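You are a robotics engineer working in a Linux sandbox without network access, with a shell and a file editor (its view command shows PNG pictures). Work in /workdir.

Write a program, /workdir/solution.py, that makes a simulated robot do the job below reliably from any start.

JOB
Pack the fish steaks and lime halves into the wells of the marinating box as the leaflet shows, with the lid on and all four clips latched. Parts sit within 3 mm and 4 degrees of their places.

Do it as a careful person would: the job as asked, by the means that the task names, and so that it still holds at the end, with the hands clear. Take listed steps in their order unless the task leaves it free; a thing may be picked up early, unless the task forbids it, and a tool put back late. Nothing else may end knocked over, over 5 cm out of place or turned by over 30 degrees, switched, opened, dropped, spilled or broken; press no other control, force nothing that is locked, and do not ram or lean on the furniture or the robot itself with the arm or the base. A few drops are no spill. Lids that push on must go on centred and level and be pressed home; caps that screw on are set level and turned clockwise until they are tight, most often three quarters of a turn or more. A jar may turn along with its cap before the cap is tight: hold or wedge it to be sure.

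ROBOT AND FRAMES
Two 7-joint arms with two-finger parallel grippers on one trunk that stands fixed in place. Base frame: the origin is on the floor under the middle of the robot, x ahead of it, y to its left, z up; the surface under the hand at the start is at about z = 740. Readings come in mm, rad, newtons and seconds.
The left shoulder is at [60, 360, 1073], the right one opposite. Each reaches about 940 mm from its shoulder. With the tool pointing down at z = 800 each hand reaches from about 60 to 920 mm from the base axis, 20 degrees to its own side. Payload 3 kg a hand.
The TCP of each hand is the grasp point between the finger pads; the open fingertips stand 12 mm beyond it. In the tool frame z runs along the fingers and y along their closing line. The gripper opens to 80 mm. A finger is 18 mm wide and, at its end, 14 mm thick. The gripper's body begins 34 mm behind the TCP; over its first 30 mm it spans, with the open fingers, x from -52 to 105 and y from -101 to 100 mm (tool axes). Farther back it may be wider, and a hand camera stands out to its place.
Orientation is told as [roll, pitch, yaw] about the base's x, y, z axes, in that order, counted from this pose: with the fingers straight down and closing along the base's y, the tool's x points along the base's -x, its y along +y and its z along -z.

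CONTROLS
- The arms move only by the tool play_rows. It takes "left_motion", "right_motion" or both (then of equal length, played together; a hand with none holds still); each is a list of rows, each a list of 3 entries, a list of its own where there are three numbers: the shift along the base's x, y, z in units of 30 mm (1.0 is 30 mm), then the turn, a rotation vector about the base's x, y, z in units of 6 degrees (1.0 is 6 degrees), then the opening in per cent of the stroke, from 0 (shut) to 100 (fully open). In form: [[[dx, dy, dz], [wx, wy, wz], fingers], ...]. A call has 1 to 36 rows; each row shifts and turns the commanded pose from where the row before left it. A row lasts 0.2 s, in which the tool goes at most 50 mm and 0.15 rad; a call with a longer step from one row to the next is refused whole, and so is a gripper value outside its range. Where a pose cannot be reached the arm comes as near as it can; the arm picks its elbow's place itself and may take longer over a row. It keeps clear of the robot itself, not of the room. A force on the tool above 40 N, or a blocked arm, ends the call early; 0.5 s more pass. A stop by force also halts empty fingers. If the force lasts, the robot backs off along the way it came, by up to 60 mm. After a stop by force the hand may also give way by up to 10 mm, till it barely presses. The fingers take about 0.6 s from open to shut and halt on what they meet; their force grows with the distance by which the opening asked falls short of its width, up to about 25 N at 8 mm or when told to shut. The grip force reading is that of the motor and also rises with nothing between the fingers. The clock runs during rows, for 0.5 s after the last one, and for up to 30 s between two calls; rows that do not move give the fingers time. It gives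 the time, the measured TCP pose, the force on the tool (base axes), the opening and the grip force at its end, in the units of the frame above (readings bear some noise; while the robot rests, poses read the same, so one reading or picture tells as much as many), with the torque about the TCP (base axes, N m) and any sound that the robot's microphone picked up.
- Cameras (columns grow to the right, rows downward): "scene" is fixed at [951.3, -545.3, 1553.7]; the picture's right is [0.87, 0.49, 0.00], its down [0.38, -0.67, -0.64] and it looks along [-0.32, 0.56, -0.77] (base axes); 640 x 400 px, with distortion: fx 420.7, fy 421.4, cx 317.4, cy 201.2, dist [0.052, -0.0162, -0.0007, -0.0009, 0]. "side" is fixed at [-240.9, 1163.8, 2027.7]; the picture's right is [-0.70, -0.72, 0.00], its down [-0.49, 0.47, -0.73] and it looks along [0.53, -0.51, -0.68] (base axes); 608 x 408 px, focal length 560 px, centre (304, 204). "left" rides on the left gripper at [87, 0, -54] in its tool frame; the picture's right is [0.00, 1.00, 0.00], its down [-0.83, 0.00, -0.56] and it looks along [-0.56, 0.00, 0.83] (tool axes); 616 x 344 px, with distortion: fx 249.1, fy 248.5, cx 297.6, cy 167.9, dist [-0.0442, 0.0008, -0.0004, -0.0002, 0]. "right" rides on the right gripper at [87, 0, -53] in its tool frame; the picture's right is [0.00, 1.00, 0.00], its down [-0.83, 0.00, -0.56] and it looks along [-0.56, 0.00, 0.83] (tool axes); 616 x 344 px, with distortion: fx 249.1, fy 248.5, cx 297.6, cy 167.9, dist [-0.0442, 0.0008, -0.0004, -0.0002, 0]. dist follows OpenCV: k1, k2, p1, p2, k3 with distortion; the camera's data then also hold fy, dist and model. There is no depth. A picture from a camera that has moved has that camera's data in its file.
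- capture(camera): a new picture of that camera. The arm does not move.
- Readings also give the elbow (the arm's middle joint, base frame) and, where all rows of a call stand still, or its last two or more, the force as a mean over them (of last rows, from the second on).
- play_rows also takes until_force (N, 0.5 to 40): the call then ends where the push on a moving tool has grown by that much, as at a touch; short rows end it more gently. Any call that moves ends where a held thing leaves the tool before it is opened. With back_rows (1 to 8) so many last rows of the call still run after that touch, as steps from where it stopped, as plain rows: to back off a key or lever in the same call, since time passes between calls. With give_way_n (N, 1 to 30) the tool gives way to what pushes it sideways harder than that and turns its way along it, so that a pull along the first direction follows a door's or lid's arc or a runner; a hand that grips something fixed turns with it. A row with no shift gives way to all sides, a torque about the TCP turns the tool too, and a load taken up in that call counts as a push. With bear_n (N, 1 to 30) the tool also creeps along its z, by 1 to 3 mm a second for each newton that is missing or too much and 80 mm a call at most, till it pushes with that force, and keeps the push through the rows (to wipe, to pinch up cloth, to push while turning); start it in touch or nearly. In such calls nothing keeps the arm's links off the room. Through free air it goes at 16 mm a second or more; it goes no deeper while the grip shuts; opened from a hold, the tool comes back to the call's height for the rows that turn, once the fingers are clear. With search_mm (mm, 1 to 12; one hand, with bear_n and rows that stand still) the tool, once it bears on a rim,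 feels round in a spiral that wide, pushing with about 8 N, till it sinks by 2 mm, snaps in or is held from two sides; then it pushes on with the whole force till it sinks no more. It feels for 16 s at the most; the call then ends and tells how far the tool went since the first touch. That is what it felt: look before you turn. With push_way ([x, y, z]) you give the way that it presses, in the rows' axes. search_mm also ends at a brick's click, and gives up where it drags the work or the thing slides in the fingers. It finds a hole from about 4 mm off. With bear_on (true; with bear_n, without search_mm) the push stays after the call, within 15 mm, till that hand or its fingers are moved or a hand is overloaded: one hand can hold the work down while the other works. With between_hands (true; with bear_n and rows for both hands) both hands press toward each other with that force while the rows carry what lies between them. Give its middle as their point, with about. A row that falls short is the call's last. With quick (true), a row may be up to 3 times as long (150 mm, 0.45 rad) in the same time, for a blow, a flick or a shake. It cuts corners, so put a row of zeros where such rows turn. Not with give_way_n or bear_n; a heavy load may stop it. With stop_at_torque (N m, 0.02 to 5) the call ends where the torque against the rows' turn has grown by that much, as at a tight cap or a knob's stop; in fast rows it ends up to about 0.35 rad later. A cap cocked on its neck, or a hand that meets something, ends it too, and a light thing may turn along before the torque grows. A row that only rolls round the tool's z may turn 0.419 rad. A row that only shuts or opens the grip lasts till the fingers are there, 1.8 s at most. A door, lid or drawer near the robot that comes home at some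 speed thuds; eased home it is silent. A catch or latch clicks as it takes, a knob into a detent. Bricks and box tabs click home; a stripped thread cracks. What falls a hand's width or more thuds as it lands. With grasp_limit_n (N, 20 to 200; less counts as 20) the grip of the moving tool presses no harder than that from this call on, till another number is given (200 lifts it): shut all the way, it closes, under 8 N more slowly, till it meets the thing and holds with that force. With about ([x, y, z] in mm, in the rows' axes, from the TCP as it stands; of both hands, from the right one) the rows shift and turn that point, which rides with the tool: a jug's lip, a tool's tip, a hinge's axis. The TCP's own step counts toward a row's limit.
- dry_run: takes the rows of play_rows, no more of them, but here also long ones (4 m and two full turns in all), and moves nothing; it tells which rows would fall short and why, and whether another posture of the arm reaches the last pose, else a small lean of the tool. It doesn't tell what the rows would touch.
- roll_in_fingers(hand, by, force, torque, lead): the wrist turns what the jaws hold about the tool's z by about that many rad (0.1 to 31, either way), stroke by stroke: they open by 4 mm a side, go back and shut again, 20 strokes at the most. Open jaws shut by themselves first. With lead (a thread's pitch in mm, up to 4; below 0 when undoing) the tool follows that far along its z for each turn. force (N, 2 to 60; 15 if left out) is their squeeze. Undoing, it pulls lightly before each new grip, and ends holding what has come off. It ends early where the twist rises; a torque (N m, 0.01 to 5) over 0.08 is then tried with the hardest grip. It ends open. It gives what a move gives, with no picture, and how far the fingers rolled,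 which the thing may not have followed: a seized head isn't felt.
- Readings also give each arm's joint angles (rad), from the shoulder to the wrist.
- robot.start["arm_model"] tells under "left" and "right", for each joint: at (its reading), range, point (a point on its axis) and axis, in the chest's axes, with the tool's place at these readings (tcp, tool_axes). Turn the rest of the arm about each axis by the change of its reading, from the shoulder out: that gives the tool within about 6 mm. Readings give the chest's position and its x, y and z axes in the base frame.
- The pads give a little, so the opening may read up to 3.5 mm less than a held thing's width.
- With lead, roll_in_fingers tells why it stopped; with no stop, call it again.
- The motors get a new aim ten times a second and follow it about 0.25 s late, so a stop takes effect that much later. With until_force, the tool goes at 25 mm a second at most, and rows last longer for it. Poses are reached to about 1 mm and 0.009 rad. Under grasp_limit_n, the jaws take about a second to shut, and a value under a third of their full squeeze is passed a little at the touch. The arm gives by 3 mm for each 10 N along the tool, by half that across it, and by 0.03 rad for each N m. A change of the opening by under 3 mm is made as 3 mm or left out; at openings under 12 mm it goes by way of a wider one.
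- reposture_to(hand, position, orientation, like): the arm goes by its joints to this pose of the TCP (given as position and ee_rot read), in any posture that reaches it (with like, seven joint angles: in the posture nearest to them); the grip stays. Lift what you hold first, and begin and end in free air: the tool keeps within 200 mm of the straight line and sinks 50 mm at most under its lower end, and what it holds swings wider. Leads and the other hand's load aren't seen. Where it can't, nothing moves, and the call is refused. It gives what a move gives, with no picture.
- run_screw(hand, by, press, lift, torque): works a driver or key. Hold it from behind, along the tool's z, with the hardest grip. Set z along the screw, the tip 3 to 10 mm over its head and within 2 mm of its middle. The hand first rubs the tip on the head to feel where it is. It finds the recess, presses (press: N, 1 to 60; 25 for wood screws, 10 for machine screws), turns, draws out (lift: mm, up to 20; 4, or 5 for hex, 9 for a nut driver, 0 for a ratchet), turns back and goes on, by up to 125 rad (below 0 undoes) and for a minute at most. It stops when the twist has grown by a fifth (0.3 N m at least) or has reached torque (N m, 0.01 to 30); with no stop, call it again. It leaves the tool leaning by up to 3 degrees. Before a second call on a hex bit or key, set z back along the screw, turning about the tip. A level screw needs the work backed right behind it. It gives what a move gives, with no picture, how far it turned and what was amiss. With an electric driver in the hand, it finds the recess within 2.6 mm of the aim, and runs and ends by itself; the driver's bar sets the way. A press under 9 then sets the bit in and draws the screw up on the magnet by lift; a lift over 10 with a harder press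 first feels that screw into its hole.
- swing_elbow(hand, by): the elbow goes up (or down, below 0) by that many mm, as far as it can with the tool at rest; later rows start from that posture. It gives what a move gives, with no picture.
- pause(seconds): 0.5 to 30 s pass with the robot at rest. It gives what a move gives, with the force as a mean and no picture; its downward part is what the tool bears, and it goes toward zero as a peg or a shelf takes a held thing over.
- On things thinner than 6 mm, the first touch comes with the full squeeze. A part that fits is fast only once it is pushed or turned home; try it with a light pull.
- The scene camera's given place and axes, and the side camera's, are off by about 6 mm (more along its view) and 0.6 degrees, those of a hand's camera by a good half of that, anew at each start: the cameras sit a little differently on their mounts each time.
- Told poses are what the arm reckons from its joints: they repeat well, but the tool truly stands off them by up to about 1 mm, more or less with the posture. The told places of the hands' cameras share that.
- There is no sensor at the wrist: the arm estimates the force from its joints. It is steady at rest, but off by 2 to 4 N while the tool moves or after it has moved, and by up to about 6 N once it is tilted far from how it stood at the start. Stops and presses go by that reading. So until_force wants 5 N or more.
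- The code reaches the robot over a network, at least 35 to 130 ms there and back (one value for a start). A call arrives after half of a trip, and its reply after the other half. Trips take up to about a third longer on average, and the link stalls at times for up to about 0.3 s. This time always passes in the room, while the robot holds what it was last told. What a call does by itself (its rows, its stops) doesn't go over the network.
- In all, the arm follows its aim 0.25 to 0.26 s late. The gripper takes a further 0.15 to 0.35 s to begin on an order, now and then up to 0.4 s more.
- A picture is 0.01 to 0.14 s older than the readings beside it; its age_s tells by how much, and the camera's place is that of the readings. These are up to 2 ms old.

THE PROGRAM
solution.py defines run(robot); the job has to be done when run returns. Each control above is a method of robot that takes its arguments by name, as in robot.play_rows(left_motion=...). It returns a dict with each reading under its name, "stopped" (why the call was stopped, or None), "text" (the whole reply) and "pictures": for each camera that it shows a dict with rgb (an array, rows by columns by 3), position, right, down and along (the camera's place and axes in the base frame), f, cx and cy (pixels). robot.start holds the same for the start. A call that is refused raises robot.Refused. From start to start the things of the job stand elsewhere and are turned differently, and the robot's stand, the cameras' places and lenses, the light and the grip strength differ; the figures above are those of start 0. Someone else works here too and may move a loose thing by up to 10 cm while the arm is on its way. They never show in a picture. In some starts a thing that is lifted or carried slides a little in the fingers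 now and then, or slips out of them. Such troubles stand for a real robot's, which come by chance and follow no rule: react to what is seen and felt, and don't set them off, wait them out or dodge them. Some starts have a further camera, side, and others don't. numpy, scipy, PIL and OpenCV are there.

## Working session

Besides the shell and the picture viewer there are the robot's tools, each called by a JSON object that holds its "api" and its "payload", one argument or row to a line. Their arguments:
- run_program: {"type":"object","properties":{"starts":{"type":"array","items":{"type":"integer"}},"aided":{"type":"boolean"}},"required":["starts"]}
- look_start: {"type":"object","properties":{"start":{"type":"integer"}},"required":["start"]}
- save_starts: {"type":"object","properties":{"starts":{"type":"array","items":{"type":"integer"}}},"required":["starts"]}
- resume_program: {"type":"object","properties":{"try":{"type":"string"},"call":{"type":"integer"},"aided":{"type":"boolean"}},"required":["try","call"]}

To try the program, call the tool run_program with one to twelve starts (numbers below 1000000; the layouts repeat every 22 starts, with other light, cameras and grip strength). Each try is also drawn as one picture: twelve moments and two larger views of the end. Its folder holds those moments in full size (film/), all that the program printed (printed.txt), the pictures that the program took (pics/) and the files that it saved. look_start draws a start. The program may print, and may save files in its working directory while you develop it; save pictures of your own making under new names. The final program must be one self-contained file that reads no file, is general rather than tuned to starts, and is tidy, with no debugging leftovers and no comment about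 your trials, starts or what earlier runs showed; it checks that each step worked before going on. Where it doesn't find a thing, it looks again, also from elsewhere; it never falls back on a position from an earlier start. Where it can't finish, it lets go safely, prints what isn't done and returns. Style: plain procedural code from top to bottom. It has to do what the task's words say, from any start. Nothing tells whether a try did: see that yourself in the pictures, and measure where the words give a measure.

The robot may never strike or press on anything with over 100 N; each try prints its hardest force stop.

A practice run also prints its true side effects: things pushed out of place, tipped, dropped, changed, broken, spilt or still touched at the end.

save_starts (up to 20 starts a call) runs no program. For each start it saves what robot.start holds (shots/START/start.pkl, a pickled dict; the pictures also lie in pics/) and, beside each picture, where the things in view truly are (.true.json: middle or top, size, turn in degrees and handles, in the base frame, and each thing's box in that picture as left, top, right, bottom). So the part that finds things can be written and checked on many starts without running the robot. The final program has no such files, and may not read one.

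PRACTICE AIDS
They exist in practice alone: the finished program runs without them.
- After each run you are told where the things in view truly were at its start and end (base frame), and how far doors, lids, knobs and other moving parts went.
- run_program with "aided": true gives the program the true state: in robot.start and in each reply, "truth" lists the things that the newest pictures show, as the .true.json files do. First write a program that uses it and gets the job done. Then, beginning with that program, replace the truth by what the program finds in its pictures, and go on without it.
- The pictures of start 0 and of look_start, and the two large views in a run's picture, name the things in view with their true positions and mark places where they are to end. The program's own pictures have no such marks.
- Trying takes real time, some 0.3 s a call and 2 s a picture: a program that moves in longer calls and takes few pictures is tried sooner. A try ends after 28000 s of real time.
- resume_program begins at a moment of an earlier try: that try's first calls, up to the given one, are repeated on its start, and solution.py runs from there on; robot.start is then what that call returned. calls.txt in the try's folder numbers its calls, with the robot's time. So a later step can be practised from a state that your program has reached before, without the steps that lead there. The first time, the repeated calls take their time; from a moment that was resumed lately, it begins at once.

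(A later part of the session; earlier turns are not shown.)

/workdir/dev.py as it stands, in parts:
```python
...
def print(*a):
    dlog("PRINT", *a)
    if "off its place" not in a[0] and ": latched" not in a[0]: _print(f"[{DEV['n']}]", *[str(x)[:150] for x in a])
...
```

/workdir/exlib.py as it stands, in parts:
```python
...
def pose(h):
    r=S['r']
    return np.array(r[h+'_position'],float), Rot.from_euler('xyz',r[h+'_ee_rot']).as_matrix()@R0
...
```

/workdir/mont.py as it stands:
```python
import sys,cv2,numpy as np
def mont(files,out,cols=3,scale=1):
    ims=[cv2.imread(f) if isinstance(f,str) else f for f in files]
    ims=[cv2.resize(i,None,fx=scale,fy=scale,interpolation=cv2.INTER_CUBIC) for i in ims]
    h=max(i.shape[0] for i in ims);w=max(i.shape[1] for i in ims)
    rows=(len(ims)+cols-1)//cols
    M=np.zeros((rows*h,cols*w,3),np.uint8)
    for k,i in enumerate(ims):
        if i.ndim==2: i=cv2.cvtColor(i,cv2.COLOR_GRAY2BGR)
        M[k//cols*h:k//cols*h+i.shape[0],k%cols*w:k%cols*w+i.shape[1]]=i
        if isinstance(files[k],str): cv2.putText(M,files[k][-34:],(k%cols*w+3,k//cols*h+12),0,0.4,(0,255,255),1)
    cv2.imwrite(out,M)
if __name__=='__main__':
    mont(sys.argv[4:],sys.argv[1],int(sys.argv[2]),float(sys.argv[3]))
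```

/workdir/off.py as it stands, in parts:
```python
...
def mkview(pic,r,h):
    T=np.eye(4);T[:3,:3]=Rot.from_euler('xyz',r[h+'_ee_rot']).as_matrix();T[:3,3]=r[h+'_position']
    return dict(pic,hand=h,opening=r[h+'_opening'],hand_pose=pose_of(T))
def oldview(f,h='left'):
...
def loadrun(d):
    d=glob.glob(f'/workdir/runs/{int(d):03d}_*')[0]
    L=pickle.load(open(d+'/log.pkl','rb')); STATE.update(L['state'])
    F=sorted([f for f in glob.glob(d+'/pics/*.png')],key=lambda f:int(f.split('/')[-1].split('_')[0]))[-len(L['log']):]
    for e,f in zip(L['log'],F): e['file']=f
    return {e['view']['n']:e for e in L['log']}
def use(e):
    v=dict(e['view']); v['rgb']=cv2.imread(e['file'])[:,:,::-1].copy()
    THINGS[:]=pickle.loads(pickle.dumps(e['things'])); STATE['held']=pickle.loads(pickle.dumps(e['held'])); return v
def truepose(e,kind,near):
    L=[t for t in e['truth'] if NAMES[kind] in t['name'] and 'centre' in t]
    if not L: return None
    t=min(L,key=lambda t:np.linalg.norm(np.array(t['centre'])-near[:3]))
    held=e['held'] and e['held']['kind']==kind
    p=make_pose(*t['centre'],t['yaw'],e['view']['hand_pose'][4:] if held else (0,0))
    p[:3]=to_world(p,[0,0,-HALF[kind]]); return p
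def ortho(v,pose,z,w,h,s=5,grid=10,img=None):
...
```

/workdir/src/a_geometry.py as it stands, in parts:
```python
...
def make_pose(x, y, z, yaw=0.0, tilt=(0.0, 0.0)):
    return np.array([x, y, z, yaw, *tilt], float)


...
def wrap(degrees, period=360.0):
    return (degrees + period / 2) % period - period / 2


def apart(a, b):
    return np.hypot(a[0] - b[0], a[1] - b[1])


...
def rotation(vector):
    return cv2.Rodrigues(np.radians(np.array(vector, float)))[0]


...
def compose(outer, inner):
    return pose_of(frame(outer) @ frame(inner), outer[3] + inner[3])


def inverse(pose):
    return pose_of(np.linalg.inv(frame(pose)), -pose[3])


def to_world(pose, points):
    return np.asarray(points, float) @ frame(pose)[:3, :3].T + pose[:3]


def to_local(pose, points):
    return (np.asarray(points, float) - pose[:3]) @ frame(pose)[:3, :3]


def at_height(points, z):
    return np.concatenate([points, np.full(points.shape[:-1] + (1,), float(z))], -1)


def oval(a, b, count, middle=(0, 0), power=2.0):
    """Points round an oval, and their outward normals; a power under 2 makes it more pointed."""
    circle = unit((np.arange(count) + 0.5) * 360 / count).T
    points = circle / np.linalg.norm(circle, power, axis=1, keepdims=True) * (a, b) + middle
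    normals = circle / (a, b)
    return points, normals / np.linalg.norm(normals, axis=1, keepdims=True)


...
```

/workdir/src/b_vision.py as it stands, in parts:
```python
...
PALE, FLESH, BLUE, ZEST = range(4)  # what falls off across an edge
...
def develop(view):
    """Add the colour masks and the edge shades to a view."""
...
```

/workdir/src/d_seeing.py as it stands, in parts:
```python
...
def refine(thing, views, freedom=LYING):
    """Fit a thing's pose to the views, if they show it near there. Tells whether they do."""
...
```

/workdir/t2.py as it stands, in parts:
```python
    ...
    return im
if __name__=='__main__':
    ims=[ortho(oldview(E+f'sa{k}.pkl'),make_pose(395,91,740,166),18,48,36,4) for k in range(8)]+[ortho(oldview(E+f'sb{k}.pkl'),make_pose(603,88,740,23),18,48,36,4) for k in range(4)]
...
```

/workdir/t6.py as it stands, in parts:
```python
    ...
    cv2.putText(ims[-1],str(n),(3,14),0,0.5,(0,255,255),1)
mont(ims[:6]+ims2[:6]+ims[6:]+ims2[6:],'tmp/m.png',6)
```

```bash
cd /workdir && cat > lg.sh <<'EOF'
#!/bin/sh
awk -v a=$2 -v b=$3 '{n=substr($1,2)+0; if(n>=a&&n<=b)print}' /workdir/runs/$1/log.txt | sed 's/  */ /g; s/stopped in row/STOP/; s/the commanded pose.*measur*e*//; s/,//g' | cut -c1-${4:-210}
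EOF
chmod +x lg.sh; ./lg.sh 011_start0 299 304; ./lg.sh 011_start0 327 331;  ./lg.sh 011_start0 429 434; ./lg.sh 011_start1 78 83; ./lg.sh 011_start1 359 363; ./lg.sh 011_start2 114 117; ./lg.sh 011_start2 562 573;
```

```text
[299] move pick l 7 [618.9 -159.3 762.1] [ 0.1 -0.1 -70.7] F [-0.9 1.4 0.5] op 59.5 0.1 t 632.8 
[300] fingers squeeze l 5 [618.9 -159.3 762.1] [ 0.1 -0.1 -70.7] F [-0.7 1.6 0.2] op 46.6 5.0 t 634.5 
[302] move rise l 7 [619.2 -159.5 843.9] [ 0. -0.1 -70.7] F [-1.0 2.0 1.2] op 46.6 4.9 t 636.6 inhand [ 0.7 0.6 -10.9] yaw 1 tilt 0.0
[303] move travel l 23 [659.2 -17.6 844.0] [ -0.1 1.5 -27.3] F [-1.1 1.5 0.3] op 44.5 0.0 t 638.6 STOP 8 (left hand): the held thing left the tool; the commanded pose is now the inhand [ 10.5 -40. -92.8] yaw -1
[303] PRINT upper steak 1: the left hand was stopped on its way: STOP 8 (left hand): the held thing left the tool; d one
[304] move travel l 13 [758.9 135.7 924.6] [ 0. 25.2 -72.1] F [-1.0 1.0 0.8] op 79.6 0.0 t 642.2 
[327] move pick r 7 [690.3 -284.1 760.3] [ 0.2 -0.1 7. ] F [-0.2 -2.3 -0.7] op 59.8 0.0 t 689.5 
[328] fingers squeeze r 5 [690.3 -284.1 760.2] [ 0.2 -0.1 7.5] F [-0.5 -1.4 0.1] op 46.9 4.4 t 691.4 
[330] move rise r 7 [689.9 -283.7 844.1] [ 0.2 -0.1 7.5] F [-0.7 0.1 -1.1] op 44.9 0.2 t 693.6 STOP 7 (right hand): the held thing left the tool; the commanded pose is now the inhand [ -1.4 -2.5 -94.1] yaw -2 t
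[330] PRINT upper steak 1: the right hand was stopped on its way: STOP 7 (right hand): the held thing left the tool; d one
[331] move travel r 15 [380.3 -440.0 1019.4] [0.1 0. 0.2] F [0.0 -0.1 -0.8] op 44.9 0.1 t 697.2 
[429] move travel r 10 [838.0 -35.1 785.3] [ -6.3 19.7 166.8] F [-1.9 -1.1 -1.4] op 59.8 0.1 t 908.8 
[430] fit pick steak [839.5 -36.9 742. 168.4 0. 0. ] 1.00 1.00 ERR [0.5 1.1 0. ] 0.4 tilt 0.0
[430] fit pick steak [839.2 -36.7 741.9 168.2 0. 0. ] 1.00 2.00 ERR [ 0.2 1.3 -0.1] 0.2 tilt 0.0
[431] move travel r 3 [838.5 -36.0 782.6] [ -6.3 19.7 167.3] F [-0.5 -0.7 -0.8] op 59.8 0.1 t 910.2 
[432] move trim r 2 [839.3 -37.1 782.3] [ -6.2 19.7 167.3] F [-2.0 -0.4 -0.8] op 59.8 0.1 t 911.2 
[433] move pick r 7 [839.2 -36.3 761.7] [ -6.2 19.7 167.3] F [-1.9 -2.0 1.3] op 59.8 0.0 t 913.3 STOP 7 (right hand): the force on the tool changed by as much as was asked; the 
[433] PRINT upper steak 3: the right hand was stopped on its way: STOP 7 (right hand): the force on the tool changed by as much as was asked; the commanded pose now lies on the row's line as far along as the to
[434] fingers release r 5 [839.1 -36.2 762.0] [ -6.2 19.7 167.3] F [-2.2 -1.0 1.2] op 66.6 0.0 t 915.2 
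[78] move pick l 7 [500.3 -89.2 760.8] [ 0.1 -0.1 -125.9] F [-1.5 -0.3 0.9] op 59.8 0.1 t 169.0 
[79] fingers squeeze l 5 [500.3 -89.2 760.7] [ 0.1 -0.1 -125.9] F [-1.8 -0.2 0.9] op 46.4 5.2 t 170.9 
[81] move rise l 7 [500.4 -89.0 843.8] [ 0.1 -0.1 -125.9] F [-0.4 0.2 0.5] op 46.4 5.1 t 173.0 inhand [ 1. 0.2 -9.8] yaw -1 tilt 4.0
[82] move travel l 28 [581.3 9.9 844.2] [ 1.2 -1.6 -81.7] F [-1.6 -0.3 0.0] op 44.6 0.0 t 174.9 STOP 8 (left hand): the held thing left the tool; the commanded pose is now the inhand [ 26.4 -30.8 -93.4] yaw -16
[82] PRINT lower steak 2: the left hand was stopped on its way: STOP 8 (left hand): the held thing left the tool; d one
[83] move travel l 13 [750.5 220.6 924.8] [ 0.3 24.9 -81.8] F [0.4 0.2 -0.6] op 79.6 0.1 t 178.5 
[359] fingers squeeze r 5 [704.6 30.1 760.7] [ 0. -0.1 101.7] F [0.5 -0.4 0.5] op 46.4 4.7 t 747.7 
[361] move rise r 7 [703.8 30.3 843.7] [ 0. 0. 101.7] F [1.3 -1.6 -0.7] op 46.4 4.8 t 749.8 inhand [-0.3 -0.1 -9.7] yaw -1 tilt 0.0
[362] move travel r 11 [700.7 39.3 786.9] [ 0. 0.1 131.5] F [1.4 -1.1 0.2] op 45.0 0.2 t 752.5 STOP 11 (right hand): the held thing left the tool; the commanded pose is now th inhand [ 1. 0.1 -35.9] yaw -0 tilt
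[362] PRINT upper steak 2: the right hand was stopped on its way: STOP 11 (right hand): the held thing left the tool; d one
[363] fingers release r 5 [700.7 39.3 786.9] [ 0. 0.1 131.5] F [1.3 -1.2 0.4] op 51.8 0.1 t 754.3 
[114] move travel l 10 [602.5 233.8 849.5] [ 0.1 25. -63. ] F [0.7 -0.7 0.5] op 79.7 0.1 t 247.2 
[115] fit check_box box [492.7 289.2 740.6 26.9 0. 0. ] 0.81 0.58 ERR [-1.3 0.2 0.6] -0.1 tilt 0.0
[115] spot steak 0.69@[577 283 30]
[115] fit inspect steak [576.8 283.6 748.1 27.7 0. 0. ] 1.00 1.00 ERR [-1.2 0.6 2.1] 1.7 tilt 0.0
[115] RESULT lower steak 2 est [-0.5 -0.1 1.4 0.8 0. 0. ] true [-0.9 -0.5 0. ] -1.0 tilt 0.0
[115] PRINT lower steak 2: 1.5 mm and 0.8 degrees off its place
[116] move travel l 19 [325.5 -198.0 849.8] [ -0.3 24.9 -63.2] F [0.0 -1.0 0.9] op 79.7 0.0 t 251.2 
[116] PRINT lower steak 3: the left hand was stopped on its way: None
[117] move travel l 17 [518.2 238.9 924.7] [ 0.1 25.2 -63.1] F [-0.1 -1.0 0.7] op 79.7 0.1 t 255.2 
[562] spot box 0.51@[492 286 26]
[562] fit check_box box [492.4 289.2 740.3 27. 0. 0. ] 0.95 0.84 ERR [-1.6 0.2 0.3] -0.0 tilt 0.0
[562] PRINT clip angle 30
[563] move travel l 15 [641.4 365.1 823.1] [ 0.2 0. 27.1] F [1.0 0.5 2.3] op 46.1 0.0 t 1158.9 
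[564] move latch l 9 [641.6 364.9 787.6] [ 0.2 0. 27.1] F [0.4 0.1 2.6] op 46.1 0.0 t 1161.3 
[565] fingers latch l 5 [641.8 364.6 787.9] [ 0.1 -0.1 27. ] F [2.2 -1.7 2.4] op 32.0 19.5 t 1163.3 
[566] latch run l 13 [624.8 356.1 807.0] [ 0.1 -0.3 26.9] F [3.9 -2.0 -2.5] op 32.0 19.7 t 1166.5 
[567] fingers release l 5 [624.8 356.1 807.0] [ 0. -0.3 26.9] F [0.8 -0.6 1.0] op 46.1 0.0 t 1168.8 
[568] move rise l 4 [624.2 355.8 863.6] [ 0. -0.3 26.9] F [1.2 0.6 0.1] op 46.1 0.1 t 1170.2 
[569] move travel l 7 [653.9 371.7 836.3] [ 0.1 -0.1 27.3] F [0.4 -1.0 1.9] op 0.0 29.4 t 1172.8 
[570] move latch l 8 [654.0 371.7 805.8] [ 0.1 -0.1 27.3] F [-0.2 0.3 2.0] op 0.0 29.5 t 1175.0 
[571] latch run l 13 [639.9 364.0 806.4] [ 0.1 0. 27.3] F [0.9 1.3 1.0] op 0.0 29.0 t 1177.5 STOP 10 (left hand): the force on the tool changed by as much as was asked; the 
[572] latch run l 3 [653.9 371.6 805.2] [ 0.1 -0.1 26.8] F [0.4 0.8 1.8] op 0.0 29.6 t 1178.7 
[573] move rise l 4 [653.1 371.9 863.7] [ 0.1 -0.1 26.8] F [0.2 -1.3 1.1] op 0.0 29.5 t 1180.0 
[573] PRINT clip 1: the clip did not click
```

```bash
cd /workdir && python3 - <<'EOF'
s=open('off.py').read()
s=s.replace("""    d=glob.glob(f'/workdir/runs/{int(d):03d}_*')[0]""","""    d=d if '/' in d else glob.glob('/workdir/runs/%03d_start%s'%(int(d.split('_')[0]),(d.split('_')+['*'])[1]))[0]""")
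s+='''
def cases(d,kind):
    """(category, entry, true pose) for the pictures of one run that show a thing of this kind at work"""
    R=loadrun(d); out=[]; prev=None
    for n,e in R.items():
        st=e['stack']; v=e['view']; held=e['held']
        cat='top' if 'confirm' in st else 'well' if 'inspect' in st and 'measure_box' not in st else ('ref' if held else 'close') if st[-1]=='pick' else 'hover' if held and 'measure_box' not in st else None
        if not cat or (held and held['kind']!=kind): continue
        if cat in('top','well'):
            d_=rotation([0,0,0])@(v['along']*np.cos(np.radians(9))-v['down']*np.sin(np.radians(9))); z=790 if cat=='well' and any(t['kind']=='deck' and t['packed'] for t in e['things']) else 750
            near=v['position']+d_*(z-v['position'][2])/d_[2]
        else: near=v['hand_pose'][:3]-[0,0,10 if held else 35]
        p=truepose(e,kind,near)
        if p is None or apart(p,near)>22: continue
        if cat=='ref': p[4:]=0
        out.append((cat,e,p))
    return out
'''
open('off.py','w').write(s)
EOF
cat > bench.py <<'EOF'
from off import *
import off
def drawm(v,t,p,s=3):
    im=ortho(v,p,15.5,50,38,s); sh=ortho(v,p,15.5,50,38,s,img=np.clip(develop(v)['shades'][...,FLESH]*400+40,0,255).astype(np.uint8))
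    o=to_local(p,to_world(t['pose'],at_height(oval(36.5,23.1,48,power=1.87)[0],15.5)))
    for q in o: cv2.circle(im,(int((q[0]+50)*s),int((38-q[1])*s)),1,(0,255,0),-1)
    return np.vstack([im,sh])
def bench(runs,kind,est,cats=('top','close','ref','hover','well'),show=12):
    rng=np.random.default_rng(0); E={}; W=[]
    for d in runs:
        for cat,e,p in cases(d,kind):
            if cat not in cats or e['view']['hand']!='left': continue
            v=use(e); p[3]=v['hand_pose'][3]+wrap(p[3]-v['hand_pose'][3],180) if kind!='lime' else v['hand_pose'][3]
            t=dict(kind=kind,pose=p+make_pose(*rng.normal(0,2,2),0,rng.normal(0,3)),packed=False)
            ok=est(t,v,cat); er=compose(inverse(p),t['pose'])[:4]
            if kind=='lime': er[3]=0
            E.setdefault((cat,d),[]).append(er); W.append((max(abs(er[:2]).max(),abs(er[3])/1.33)+9*(not ok),f"{d} {v['n']} {cat} {er.round(1)}",drawm(v,t,p)))
    for cat in cats:
        for d in runs:
            if (cat,d) in E and len(runs)<5: a=np.array(E[cat,d]); print(cat,d,len(a),'mean',a.mean(0),'sd',a.std(0),'max',abs(a).max(0))
        if len(runs)>=5: a=np.vstack([E[cat,d] for d in runs if (cat,d) in E]); print(cat,len(a),'mean',a.mean(0),'sd',a.std(0),'max',abs(a).max(0))
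    W.sort(key=lambda w:-w[0])
    for w in W[:show]: cv2.putText(w[2],w[1],(2,12),0,0.42,(0,255,255),1)
    if show: mont([w[2] for w in W[:show]],'tmp/m.png',6)
if __name__=='__main__':
    bench(sys.argv[2:],sys.argv[1],lambda t,v,cat:refine(t,[v],np.array([9,9,0,9,0,0])))
EOF
time python3 bench.py steak 11_0 11_1 11_2
```

```text
top 11_0 9 mean [-0.11  0.03 -0.   -0.26] sd [0.66 0.33 0.   0.27] max [0.96 0.51 0.   0.88]
top 11_1 9 mean [-0.05 -0.11  0.   -0.12] sd [0.45 0.41 0.   0.2 ] max [0.96 0.88 0.   0.5 ]
top 11_2 8 mean [-0.26 -0.17 -0.    0.3 ] sd [0.58 0.81 0.   0.52] max [1.31 1.22 0.   1.2 ]
close 11_0 9 mean [-0.24  0.31 -0.   -0.45] sd [0.59 0.28 0.   1.11] max [1.46 0.88 0.   1.95]
close 11_1 9 mean [-0.63  0.47  0.   -0.03] sd [0.43 0.49 0.   0.78] max [1.3  1.37 0.   1.66]
close 11_2 8 mean [-0.98 -0.44 -0.    0.25] sd [0.53 0.57 0.   0.62] max [2.15 1.25 0.   1.65]
ref 11_0 9 mean [-0.39  0.1  -0.   -0.62] sd [0.73 0.29 0.   0.3 ] max [1.52 0.59 0.   1.03]
ref 11_1 9 mean [-0.9   0.51  0.   -0.84] sd [0.99 0.38 0.   0.77] max [3.33 1.15 0.   2.72]
ref 11_2 8 mean [-1.27 -0.19 -0.   -0.48] sd [0.85 0.68 0.   1.22] max [3.09 1.22 0.   3.62]
hover 11_0 8 mean [-0.44 -0.11  0.01 -0.64] sd [0.82 0.71 0.08 1.45] max [1.54 1.62 0.15 4.39]
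hover 11_1 8 mean [-0.73 -0.16  0.01 -0.1 ] sd [0.7  0.37 0.05 0.21] max [1.77 0.78 0.11 0.42]
hover 11_2 8 mean [-0.59  0.13  0.02  0.21] sd [0.85 0.62 0.07 0.39] max [1.7  0.99 0.14 0.64]
well 11_0 21 mean [ 0.23  0.21 -0.   -1.73] sd [0.97 0.96 0.   2.61] max [1.71 2.11 0.   6.26]
well 11_1 31 mean [-0.53  0.34 -0.    0.07] sd [1.09 0.73 0.   1.35] max [1.82 1.55 0.   2.75]
well 11_2 30 mean [-0.12  0.15  0.    0.47] sd [1.07 0.57 0.   2.03] max [1.95 1.15 0.   3.7 ]
real	0m10.832s
user	0m9.739s
sys	0m0.980s
```

View /workdir/tmp/m.png

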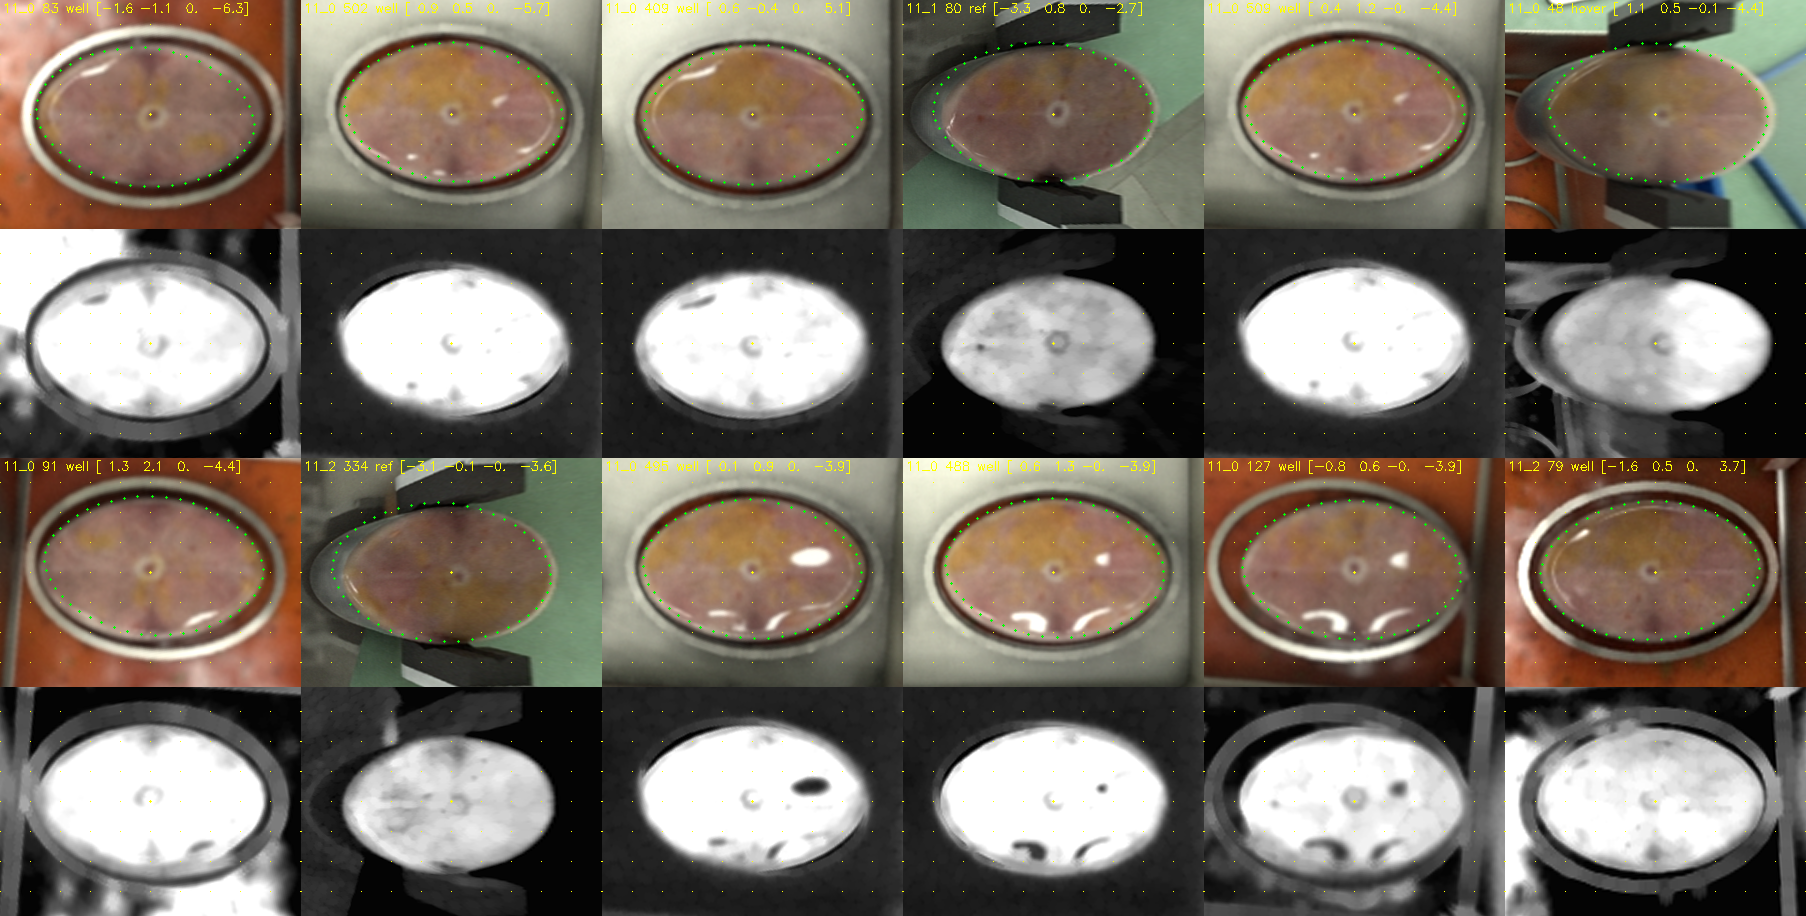

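```bash
cd /workdir && cat src/a_geometry.py src/b_vision.py
```

```text
"""Pack the marinating box in the leaflet's order: four steaks, the deck, two lime halves,
four more steaks, the lid, the four clips.

The left hand does the packing; the right hand fetches steaks that the left cannot reach.
Things are found with the hand cameras, by colour first and then by fitting their edges.

A pose is [x, y, z, yaw, tilt about x, tilt about y] in mm and degrees. A thing's origin is the
middle of its underside and its x runs along its length. A hand's origin is its TCP, with z up
along the fingers, y along the closing line and x pointing away from the camera.
"""
import itertools

import cv2
import numpy as np

TABLE = 740.0
BOX_FLOOR, DECK_SEAT, LID_SEAT, RIM = 6.0, 32.0, 60.0, 66.0  # heights in the box
RIM_HALF = np.array([126.5, 91.5])
DECK_FLOOR = 4.0
WELLS = [(73.0, 43.0), (73.0, -43.0), (-73.0, 43.0), (-73.0, -43.0)]
LIME_WELLS = [(0.0, 55.0), (0.0, -55.0)]
CLIPS = [(0, 133.0), (180, 133.0), (90, 98.0), (270, 98.0)]  # bearing and distance of each hinge
HINGE_HEIGHT, CLIP_OPEN, CLIP_WIDTH = 33.0, 70.0, 30.0

STATE = {}  # the robot, its last reply, and each hand's aim, opening and camera calibration
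THINGS = []  # one dict for each thing: kind, pose, packed


# ---------------------------------------------------------------- geometry

def make_pose(x, y, z, yaw=0.0, tilt=(0.0, 0.0)):
    return np.array([x, y, z, yaw, *tilt], float)


def unit(degrees):
    return np.array([np.cos(np.radians(degrees)), np.sin(np.radians(degrees))])


def bearing(vector):
    return np.degrees(np.arctan2(vector[1], vector[0]))


def wrap(degrees, period=360.0):
    return (degrees + period / 2) % period - period / 2


def apart(a, b):
    return np.hypot(a[0] - b[0], a[1] - b[1])


def raised(pose, by):
    return pose + make_pose(0, 0, by)


def lean(toward, degrees):
    """The tilt that leans a top toward the given bearing."""
    return degrees * unit(toward + 90)


def rotation(vector):
    return cv2.Rodrigues(np.radians(np.array(vector, float)))[0]


def turn_of(matrix):
    return np.degrees(cv2.Rodrigues(np.ascontiguousarray(matrix))[0].ravel())


def frame(pose):
    matrix = np.eye(4)
    matrix[:3, :3] = rotation([pose[4], pose[5], 0]) @ rotation([0, 0, pose[3]])
    matrix[:3, 3] = pose[:3]
    return matrix


def pose_of(matrix, yaw_near=0.0):
    up = matrix[:3, 2]
    tilt = lean(bearing(up), np.degrees(np.arctan2(np.hypot(up[0], up[1]), up[2])))
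    yaw = bearing(rotation([*-tilt, 0]) @ matrix[:3, 0])
    return make_pose(*matrix[:3, 3], yaw_near + wrap(yaw - yaw_near), tilt)


def compose(outer, inner):
    return pose_of(frame(outer) @ frame(inner), outer[3] + inner[3])


def inverse(pose):
    return pose_of(np.linalg.inv(frame(pose)), -pose[3])


def to_world(pose, points):
    return np.asarray(points, float) @ frame(pose)[:3, :3].T + pose[:3]


def to_local(pose, points):
    return (np.asarray(points, float) - pose[:3]) @ frame(pose)[:3, :3]


def at_height(points, z):
    return np.concatenate([points, np.full(points.shape[:-1] + (1,), float(z))], -1)


def oval(a, b, count, middle=(0, 0), power=2.0):
    """Points round an oval, and their outward normals; a power under 2 makes it more pointed."""
    circle = unit((np.arange(count) + 0.5) * 360 / count).T
    points = circle / np.linalg.norm(circle, power, axis=1, keepdims=True) * (a, b) + middle
    normals = circle / (a, b)
    return points, normals / np.linalg.norm(normals, axis=1, keepdims=True)


def rectangle(a, b, corner, spacing):
    """Points along a rectangle's sides, short of its corners, and their outward normals."""
    points, normals = [], []
    for angle, out, half in ((0, a, b), (90, b, a), (180, a, b), (270, b, a)):
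        for along in np.linspace(corner - half, half - corner, int(2 * half / spacing)):
            points.append(out * unit(angle) + along * unit(angle + 90))
            normals.append(unit(angle))
    return np.array(points), np.array(normals)


def clip_point(clip, angle, along, out=0.0, across=0.0):
    """A point on a clip that stands open by angle, in the box's frame."""
    side, distance = clip
    cos, sin = unit(angle)
    flat = (distance + along * sin + out * cos) * unit(side) + across * unit(side + 90)
    return np.array([*flat, HINGE_HEIGHT + along * cos - out * sin])


def things_of(kind, packed=None):
    return [t for t in THINGS if t["kind"] == kind and packed in (None, t["packed"])]


def the(kind):
    return things_of(kind)[0]


# ---------------------------------------------------------------- what things look like

PALE, FLESH, BLUE, ZEST = range(4)  # what falls off across an edge


def edge_rows(outline, shade, levels, hole=False):
    """Edge samples: three points, a normal, the side that shows and the shade.

    levels holds (growth, height) pairs of the outline. The camera sees the outermost of them,
    or the innermost where the outline is that of a hole.
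    """
    points, normals = outline
    levels = (levels * 3)[:3]
    choices = [at_height(points + growth * normals, z) for growth, z in levels]
    outward = at_height(-normals if hole else normals, 0)
    return np.hstack(choices + [outward, np.full((len(points), 1), shade)])


def band_rows(outline, shade, width, heights):
    """Both edges of a narrow band along an outline."""
    return np.vstack([edge_rows(outline, shade, [(side * width / 2, z) for z in heights], side < 0)
                      for side in (1, -1)])


RIM_EDGES = band_rows(rectangle(*RIM_HALF, 14, 5), PALE, 2.6, [RIM - 0.4])
RING_EDGES = np.vstack([band_rows(oval(44, 31, 44, well), PALE, 2.8, [10]) for well in WELLS])
EDGES = {
    "box": np.vstack([RIM_EDGES, RING_EDGES]),
    "deck": np.vstack([edge_rows(rectangle(123.5, 88.5, 14, 6), PALE, [(0, 3.5), (0, 1)])]
                      + [edge_rows(oval(42.5, 29.5, 44, well), PALE, [(-1, 4.5), (0, 9)], True)
                         for well in WELLS]),
    "lid": np.vstack([band_rows(rectangle(122, 87, 12, 5), BLUE, 3, [0, 6]),
                      edge_rows(oval(14, 14, 32), BLUE, [(0, 31), (0, 10)])]),
    "steak": edge_rows(oval(36.5, 23.1, 64, power=1.87), FLESH, [(0, 15.2), (-1.5, 17.3)]),
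    "lime": np.vstack([band_rows(oval(16, 16, 40), PALE, 1.8, [20]),
                       edge_rows(oval(17.7, 17.7, 40), ZEST, [(0, 19.5)])]),
}
SHAPE_SLACK = {"steak": 3.0, "lime": 1.0}  # pixels by which natural things stray from their outlines


def in_oval(x, y, a, b):
    return (x / a) ** 2 + (y / b) ** 2 < 1


def in_rectangle(x, y, a, b):
    return (abs(x) < a) & (abs(y) < b)


def pattern(kind, x, y):
    """A thing seen from above: (height, colour, where it shows, where it does not)."""
    if kind == "steak":
        return [(18, "flesh", in_oval(x, y, 36, 22), in_oval(x, y, 49, 35) & ~in_oval(x, y, 40, 26))]
    if kind == "lime":
        return [(20, "lime", in_oval(x, y, 16, 16), in_oval(x, y, 30, 30) & ~in_oval(x, y, 21, 21))]
    if kind == "deck":
        wells = in_oval(abs(x) - WELLS[0][0], abs(y) - WELLS[0][1], 41, 28)
        plate = in_rectangle(x, y, 123, 88) & ~wells
        return [(6, "marinade", wells, plate), (4, "white", plate, in_rectangle(x, y, 135, 100) & ~plate)]
    if kind == "lid":
        seal = in_rectangle(x, y, 124.5, 89.5) & ~in_rectangle(x, y, 119.5, 84.5)
        knob = in_oval(x, y, 14, 14)
        return [(3, "blue", seal, in_rectangle(x, y, 135, 100) & ~seal),
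                (21, "blue", knob, in_oval(x, y, 40, 40) & ~knob)]
    if kind == "box":
        inside = in_rectangle(x, y, *RIM_HALF)
        around = in_rectangle(x, y, *(RIM_HALF + 15)) & ~inside
        clips = in_rectangle(abs(x) - 158, y, 13, 15) | in_rectangle(x, abs(y) - 123, 15, 13)
        return [(RIM, "warm", inside, around), (45, "blue", clips, in_rectangle(x, y, 185, 150) & ~clips)]
    sheet = in_rectangle(x - 20, y, 20, 210)
    return [(0, "white", sheet, in_rectangle(x + 15, y, 15, 210)),
            (0, "table", in_rectangle(x - 5, y, 35, 260) & ~sheet, sheet)]


PATTERN_RADIUS = {"steak": 50, "lime": 31, "deck": 170, "lid": 170, "box": 240, "leaflet": 265}


# ---------------------------------------------------------------- pictures

def table_gain(pictures):
    """Channel gains that bring the green table top to a standard colour."""
    pixels = np.vstack([cv2.blur(p["rgb"].astype(np.float32), (7, 7))[::3, ::3].reshape(-1, 3)
                        for p in pictures]) + 0.5
    red, blue = np.log(pixels[:, ::2] / pixels[:, 1:2]).T
    green = (abs(red + blue + 0.45) < 0.16) & (abs(red - blue) < 0.5) & (pixels[:, 1] > 35)
    return (np.array([0.8, 1.0, 0.82]) / np.median(pixels[green if green.any() else ...], 0)).astype(np.float32)


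def develop(view):
    """Add the colour masks and the edge shades to a view."""
    if "shades" in view:
        return view
    rgb = cv2.GaussianBlur(view["rgb"] * STATE["gain"][view["hand"]], (0, 0), 0.8)
    r, g, b = rgb.transpose(2, 0, 1)
    red, blue = np.log((r + 0.02) / (g + 0.02)), np.log((b + 0.02) / (g + 0.02))
    view["masks"] = {
        "flesh": (red > 0.13) & (red < 0.5) & (blue > -0.62) & (g > 0.25),
        "lime": (red > -0.3) & (red < 0.08) & (blue < -0.36) & (g > 0.45),
        "marinade": red > 0.45,
        "white": (abs(red) < 0.1) & (abs(blue + 0.09) < 0.12) & (g > 0.85),
        "blue": blue - red > 0.25,
        "warm": (red > 0.12) | ((red > -0.06) & (g > 0.9)),
        "table": (abs(red + 0.23) < 0.11) & (abs(blue + 0.2) < 0.1),
    }
    flesh = cv2.morphologyEx(np.clip(np.minimum(r - g, g - 0.5 * r), -0.03, None), cv2.MORPH_OPEN,
                             cv2.getStructuringElement(cv2.MORPH_ELLIPSE, (5, 5)))
    view["shades"] = np.dstack([b, 3 * flesh, b - r, g - 1.15 * b])
    view["open"] = open_area(view)
    return view


def camera_of(view):
    """The camera's true place, and its axes as rows: right, down, along."""
    mount = STATE["mount"][view["hand"]]
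    axes = np.array([view["right"], view["down"], view["along"]])
    return view["position"] + mount[:3] @ axes, rotation(mount[3:]) @ axes


def project(view, points):
    """Pixels of points; points far off the camera's axis land outside of the picture."""
    place, axes = camera_of(view)
    seen = (points - place) @ axes.T
    depth = np.maximum(seen[..., 2], 1.0)
    x, y = np.clip(seen[..., 0] / depth, -1.8, 1.8), np.clip(seen[..., 1] / depth, -1.5, 1.5)
    k1, k2, p1, p2, k3 = view.get("dist", np.zeros(5))
    r2 = x * x + y * y
    radial = 1 + r2 * (k1 + r2 * (k2 + r2 * k3))
    u = x * radial + 2 * p1 * x * y + p2 * (r2 + 2 * x * x)
    v = y * radial + p1 * (r2 + 2 * y * y) + 2 * p2 * x * y
    return np.stack([u * view["f"] + view["cx"], v * view.get("fy", view["f"]) + view["cy"]], -1)


def sample(image, pixels):
    return cv2.remap(image.astype(np.float32, copy=False), pixels.astype(np.float32), None, cv2.INTER_LINEAR)


def open_area(view):
    """The part of a picture that is clear of its border and of the fingers."""
    area = np.zeros(view["rgb"].shape[:2], np.float32)
    area[4:-4, 4:-4] = 1
    for side in (1, -1):
        corners = [(x, side * (view["opening"] / 2 + y), z) for x in (-11, 11)
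                   for y, z in ((1, -10), (16, -10), (1, 9), (14, 34), (32, 34))]
        pixels = project(view, to_world(view["hand_pose"], corners))
        cv2.fillConvexPoly(area, cv2.convexHull(pixels.astype(np.int32)), 0)
    return area


def visible(view, points):
    """Whether points are in the picture, and not hidden by the fingers, the box's walls or the leaflet."""
    shown = sample(develop(view)["open"], project(view, points)) > 0.99
    for box in things_of("box"):
        local, eye = to_local(box["pose"], points), to_local(box["pose"], camera_of(view)[0])
        up = np.clip((RIM - 2 - local[..., 2:]) / np.maximum(eye[2] - local[..., 2:], 1), 0, 1)
        inside = [(abs((local + share * up * (eye - local))[..., :2]) < RIM_HALF).all(-1)
                  for share in (0, 0.5, 1)]
        shown &= (inside[0] == inside[1]) & (inside[0] == inside[2])
    for leaflet in things_of("leaflet"):
        local = to_local(leaflet["pose"], points)
        shown &= (local[..., 0] < 0) | (abs(local[..., 1]) > 210)
    return shown


def colour_map(views, colour, points):
    """For each point: 1 where the views show that colour, -1 where they show another, else 0."""
    votes, count = 0.0, 0.0
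    for view in views:
        shown = visible(view, points)
        votes = votes + shown * (2 * sample(develop(view)["masks"][colour], project(view, points)) - 1)
        count = count + shown
    return (votes / np.maximum(count, 1)).astype(np.float32)


def spot(kind, views, around, radius, count=1):
    """Rough poses, standing at the height of around, where the views match a kind's pattern.

    Gives (score, pose) pairs, the best first; a score of 1 is a perfect match in full view.
    """
    size = PATTERN_RADIUS[kind]
    cell = 3.0 if radius + size > 320 else 2.0
    half, reach = int(size / cell), int(radius / cell)
    grid = np.moveaxis(np.mgrid[-half - reach:half + reach + 1, -half - reach:half + reach + 1], 0, -1) * cell
    patch = grid[reach:reach + 2 * half + 1, reach:reach + 2 * half + 1]
    maps = [colour_map(views, colour, at_height(grid + around[:2], around[2] + height))
            for height, colour, _, _ in pattern(kind, *np.zeros((2, 1)))]
    best, best_yaw = np.full((2, 2 * reach + 1, 2 * reach + 1), -1.0)
    yaws = {"lime": [0], "steak": range(0, 180, 10), "leaflet": range(-30, 31, 2)}.get(kind, range(0, 180, 2))
    for yaw in yaws:
        score = 0.0
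        for seen, (_, _, yes, no) in zip(maps, pattern(kind, patch @ unit(yaw), patch @ unit(yaw + 90))):
            weights = (yes / yes.sum() - no / no.sum()) / (2 * len(maps))
            score = score + cv2.matchTemplate(seen, weights.astype(np.float32), cv2.TM_CCORR)
        best_yaw[score > best] = yaw
        best = np.maximum(best, score)
    places = grid[half:-half, half:-half] + around[:2]
    found = []
    for _ in range(count):
        peak = np.unravel_index(best.argmax(), best.shape)
        found.append((best[peak], make_pose(*places[peak], around[2], best_yaw[peak])))
        best[np.linalg.norm(places - places[peak], axis=-1) < 0.88 * size] = -1
    return found


# ---------------------------------------------------------------- fitting edges

def edges_of(thing):
    if thing["kind"] == "box" and things_of("deck", packed=True):
        return RIM_EDGES
    return EDGES[thing["kind"]]


def edge_profiles(view, thing, span):
    """How the shade falls off across each visible edge sample, span pixels to either side.

    Gives the samples in the thing's frame, their pixels, their normals in the picture, the
    steps along those normals and the fall at each step.
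    """
    rows, pose = edges_of(thing), thing["pose"]
    choices, outward, shade = rows[:, :9].reshape(-1, 3, 3), rows[:, 9:12], rows[:, 12].astype(int)
    pixels = project(view, to_world(pose, choices))
    along = project(view, to_world(pose, choices[:, 0] + 0.1 * np.cross([0, 0, 1], outward))) - pixels[:, 0]
    normals = along[:, ::-1] * (-1, 1) / np.maximum(np.linalg.norm(along, axis=1, keepdims=True), 1e-9)
    each = np.arange(len(rows))
    outermost = each, np.einsum("nkj,nj->nk", pixels, normals).argmax(1)
    points, pixels = choices[outermost], pixels[outermost]
    steps = np.arange(-span - 1.5, span + 1.6, 0.5)
    lines = [pixels[:, None] + normals[:, None] * steps[:, None] + aside * normals[:, None, ::-1] * (1, -1)
             for aside in (-1.5, 0, 1.5)]
    shades = np.mean([sample(develop(view)["shades"], line)[each, :, shade] for line in lines], 0)
    fall = (shades[:, :-4] - shades[:, 4:]) * (sample(view["open"], lines[1][:, 2:-2]) > 0)
    keep = visible(view, to_world(pose, points)[None])[0]
    return points[keep], pixels[keep], normals[keep], steps[2:-2], fall[keep]


def snap_to_edges(thing, views):
    """Give a thing the nearby place and yaw at which its edges are the most distinct."""
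    size = abs(edges_of(thing)[:, 0]).max()
    units = [make_pose(0.6, 0, 0), make_pose(0, 0.6, 0), make_pose(0, 0, 0, 60 / size)]
    shifts = np.mgrid[-12:13, -12:13, -8:9].reshape(3, -1).T
    votes = np.zeros(len(shifts))
    for view in views:
        points, pixels, normals, steps, fall = edge_profiles(view, thing, 30)
        slopes = [((project(view, to_world(thing["pose"] + step, points)) - pixels) * normals).sum(1)
                  for step in units]
        for slope, profile in zip(np.transpose(slopes), np.tanh(fall / 0.2)):
            votes += np.interp(shifts @ slope, steps, profile, 0, 0)
    if votes.any():
        thing["pose"] += shifts[votes.argmax()] @ units


def match_edges(view, thing, span):
    """For each visible edge sample: its point, its normal, the pixel found and whether it is distinct."""
    points, pixels, normals, steps, fall = edge_profiles(view, thing, span)
    before, here, after, steps = fall[:, :-2], fall[:, 1:-1], fall[:, 2:], steps[1:-1]
    merit = np.sqrt(np.maximum(here, 0)) * (here >= before) * (here > after) * (1 - 0.5 * (steps / span) ** 2)
    peak = np.arange(len(points)), merit.argmax(1)
    bend = np.minimum(before[peak] - 2 * here[peak] + after[peak], -1e-6)
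    offset = steps[peak[1]] + np.clip(0.25 * (before[peak] - after[peak]) / bend, -0.5, 0.5)
    return points, normals, pixels + normals * offset[:, None], (here[peak] > 0.04) & (merit[peak] > 0)


def fit(things, views, freedom, spans=(5, 4, 3, 2.5, 2.5), mount_freedom=0.0):
    """Move the things, and the camera on its mount, till their edges lie on those in the views.

    freedom tells how far each number of a pose may be expected to move. Gives for each thing
    the share of its visible edge that matches, and the share of its edge that is visible.
    """
    unknowns = [thing["pose"] for thing in things] + [STATE["mount"][views[0]["hand"]]]
    scale = np.concatenate([freedom] * len(things) + [mount_freedom * np.array([4, 4, 4, 0.4, 0.4, 0.4])])
    moved = np.zeros(len(scale))
    pairs = list(itertools.product(things, views))
    slack = SHAPE_SLACK.get(things[0]["kind"], 0)
    for span in np.add(spans, slack):
        matches = [match_edges(view, thing, span) for thing, view in pairs]
        distinct = np.concatenate([match[3] for match in matches])
        misfit = edge_misfit(pairs, matches)
        slopes = np.zeros((len(misfit), len(scale)))
        for k in np.flatnonzero(scale):
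            unknowns[k // 6][k % 6] += 0.01
            slopes[:, k] = (edge_misfit(pairs, matches) - misfit) / 0.01 * scale[k]
            unknowns[k // 6][k % 6] -= 0.01
        step = np.zeros(len(scale))
        for width in slack + span / np.array([2, 3, 4, 4]):
            weights = 0.5 * distinct / (1 + ((misfit + slopes @ step) / width) ** 2) ** 2
            step = -np.linalg.solve(slopes.T * weights @ slopes + np.eye(len(scale)),
                                    slopes.T * weights @ misfit + moved)
        moved += step
        for unknown, change in zip(unknowns, (step * scale).reshape(-1, 6)):
            unknown += change
    good = distinct & (abs(edge_misfit(pairs, matches)) < 1.2 + slack / 3)
    owner = np.concatenate([np.full(len(match[0]), k // len(views)) for k, match in enumerate(matches)])
    return [(good[owner == k].sum() / max((owner == k).sum(), 1), (owner == k).sum() / len(edges_of(thing)))
            for k, thing in enumerate(things)]


def edge_misfit(pairs, matches):
    return np.concatenate([((project(view, to_world(thing["pose"], points)) - found) * normals).sum(1)
                           for (thing, view), (points, normals, found, _) in zip(pairs, matches)])
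```

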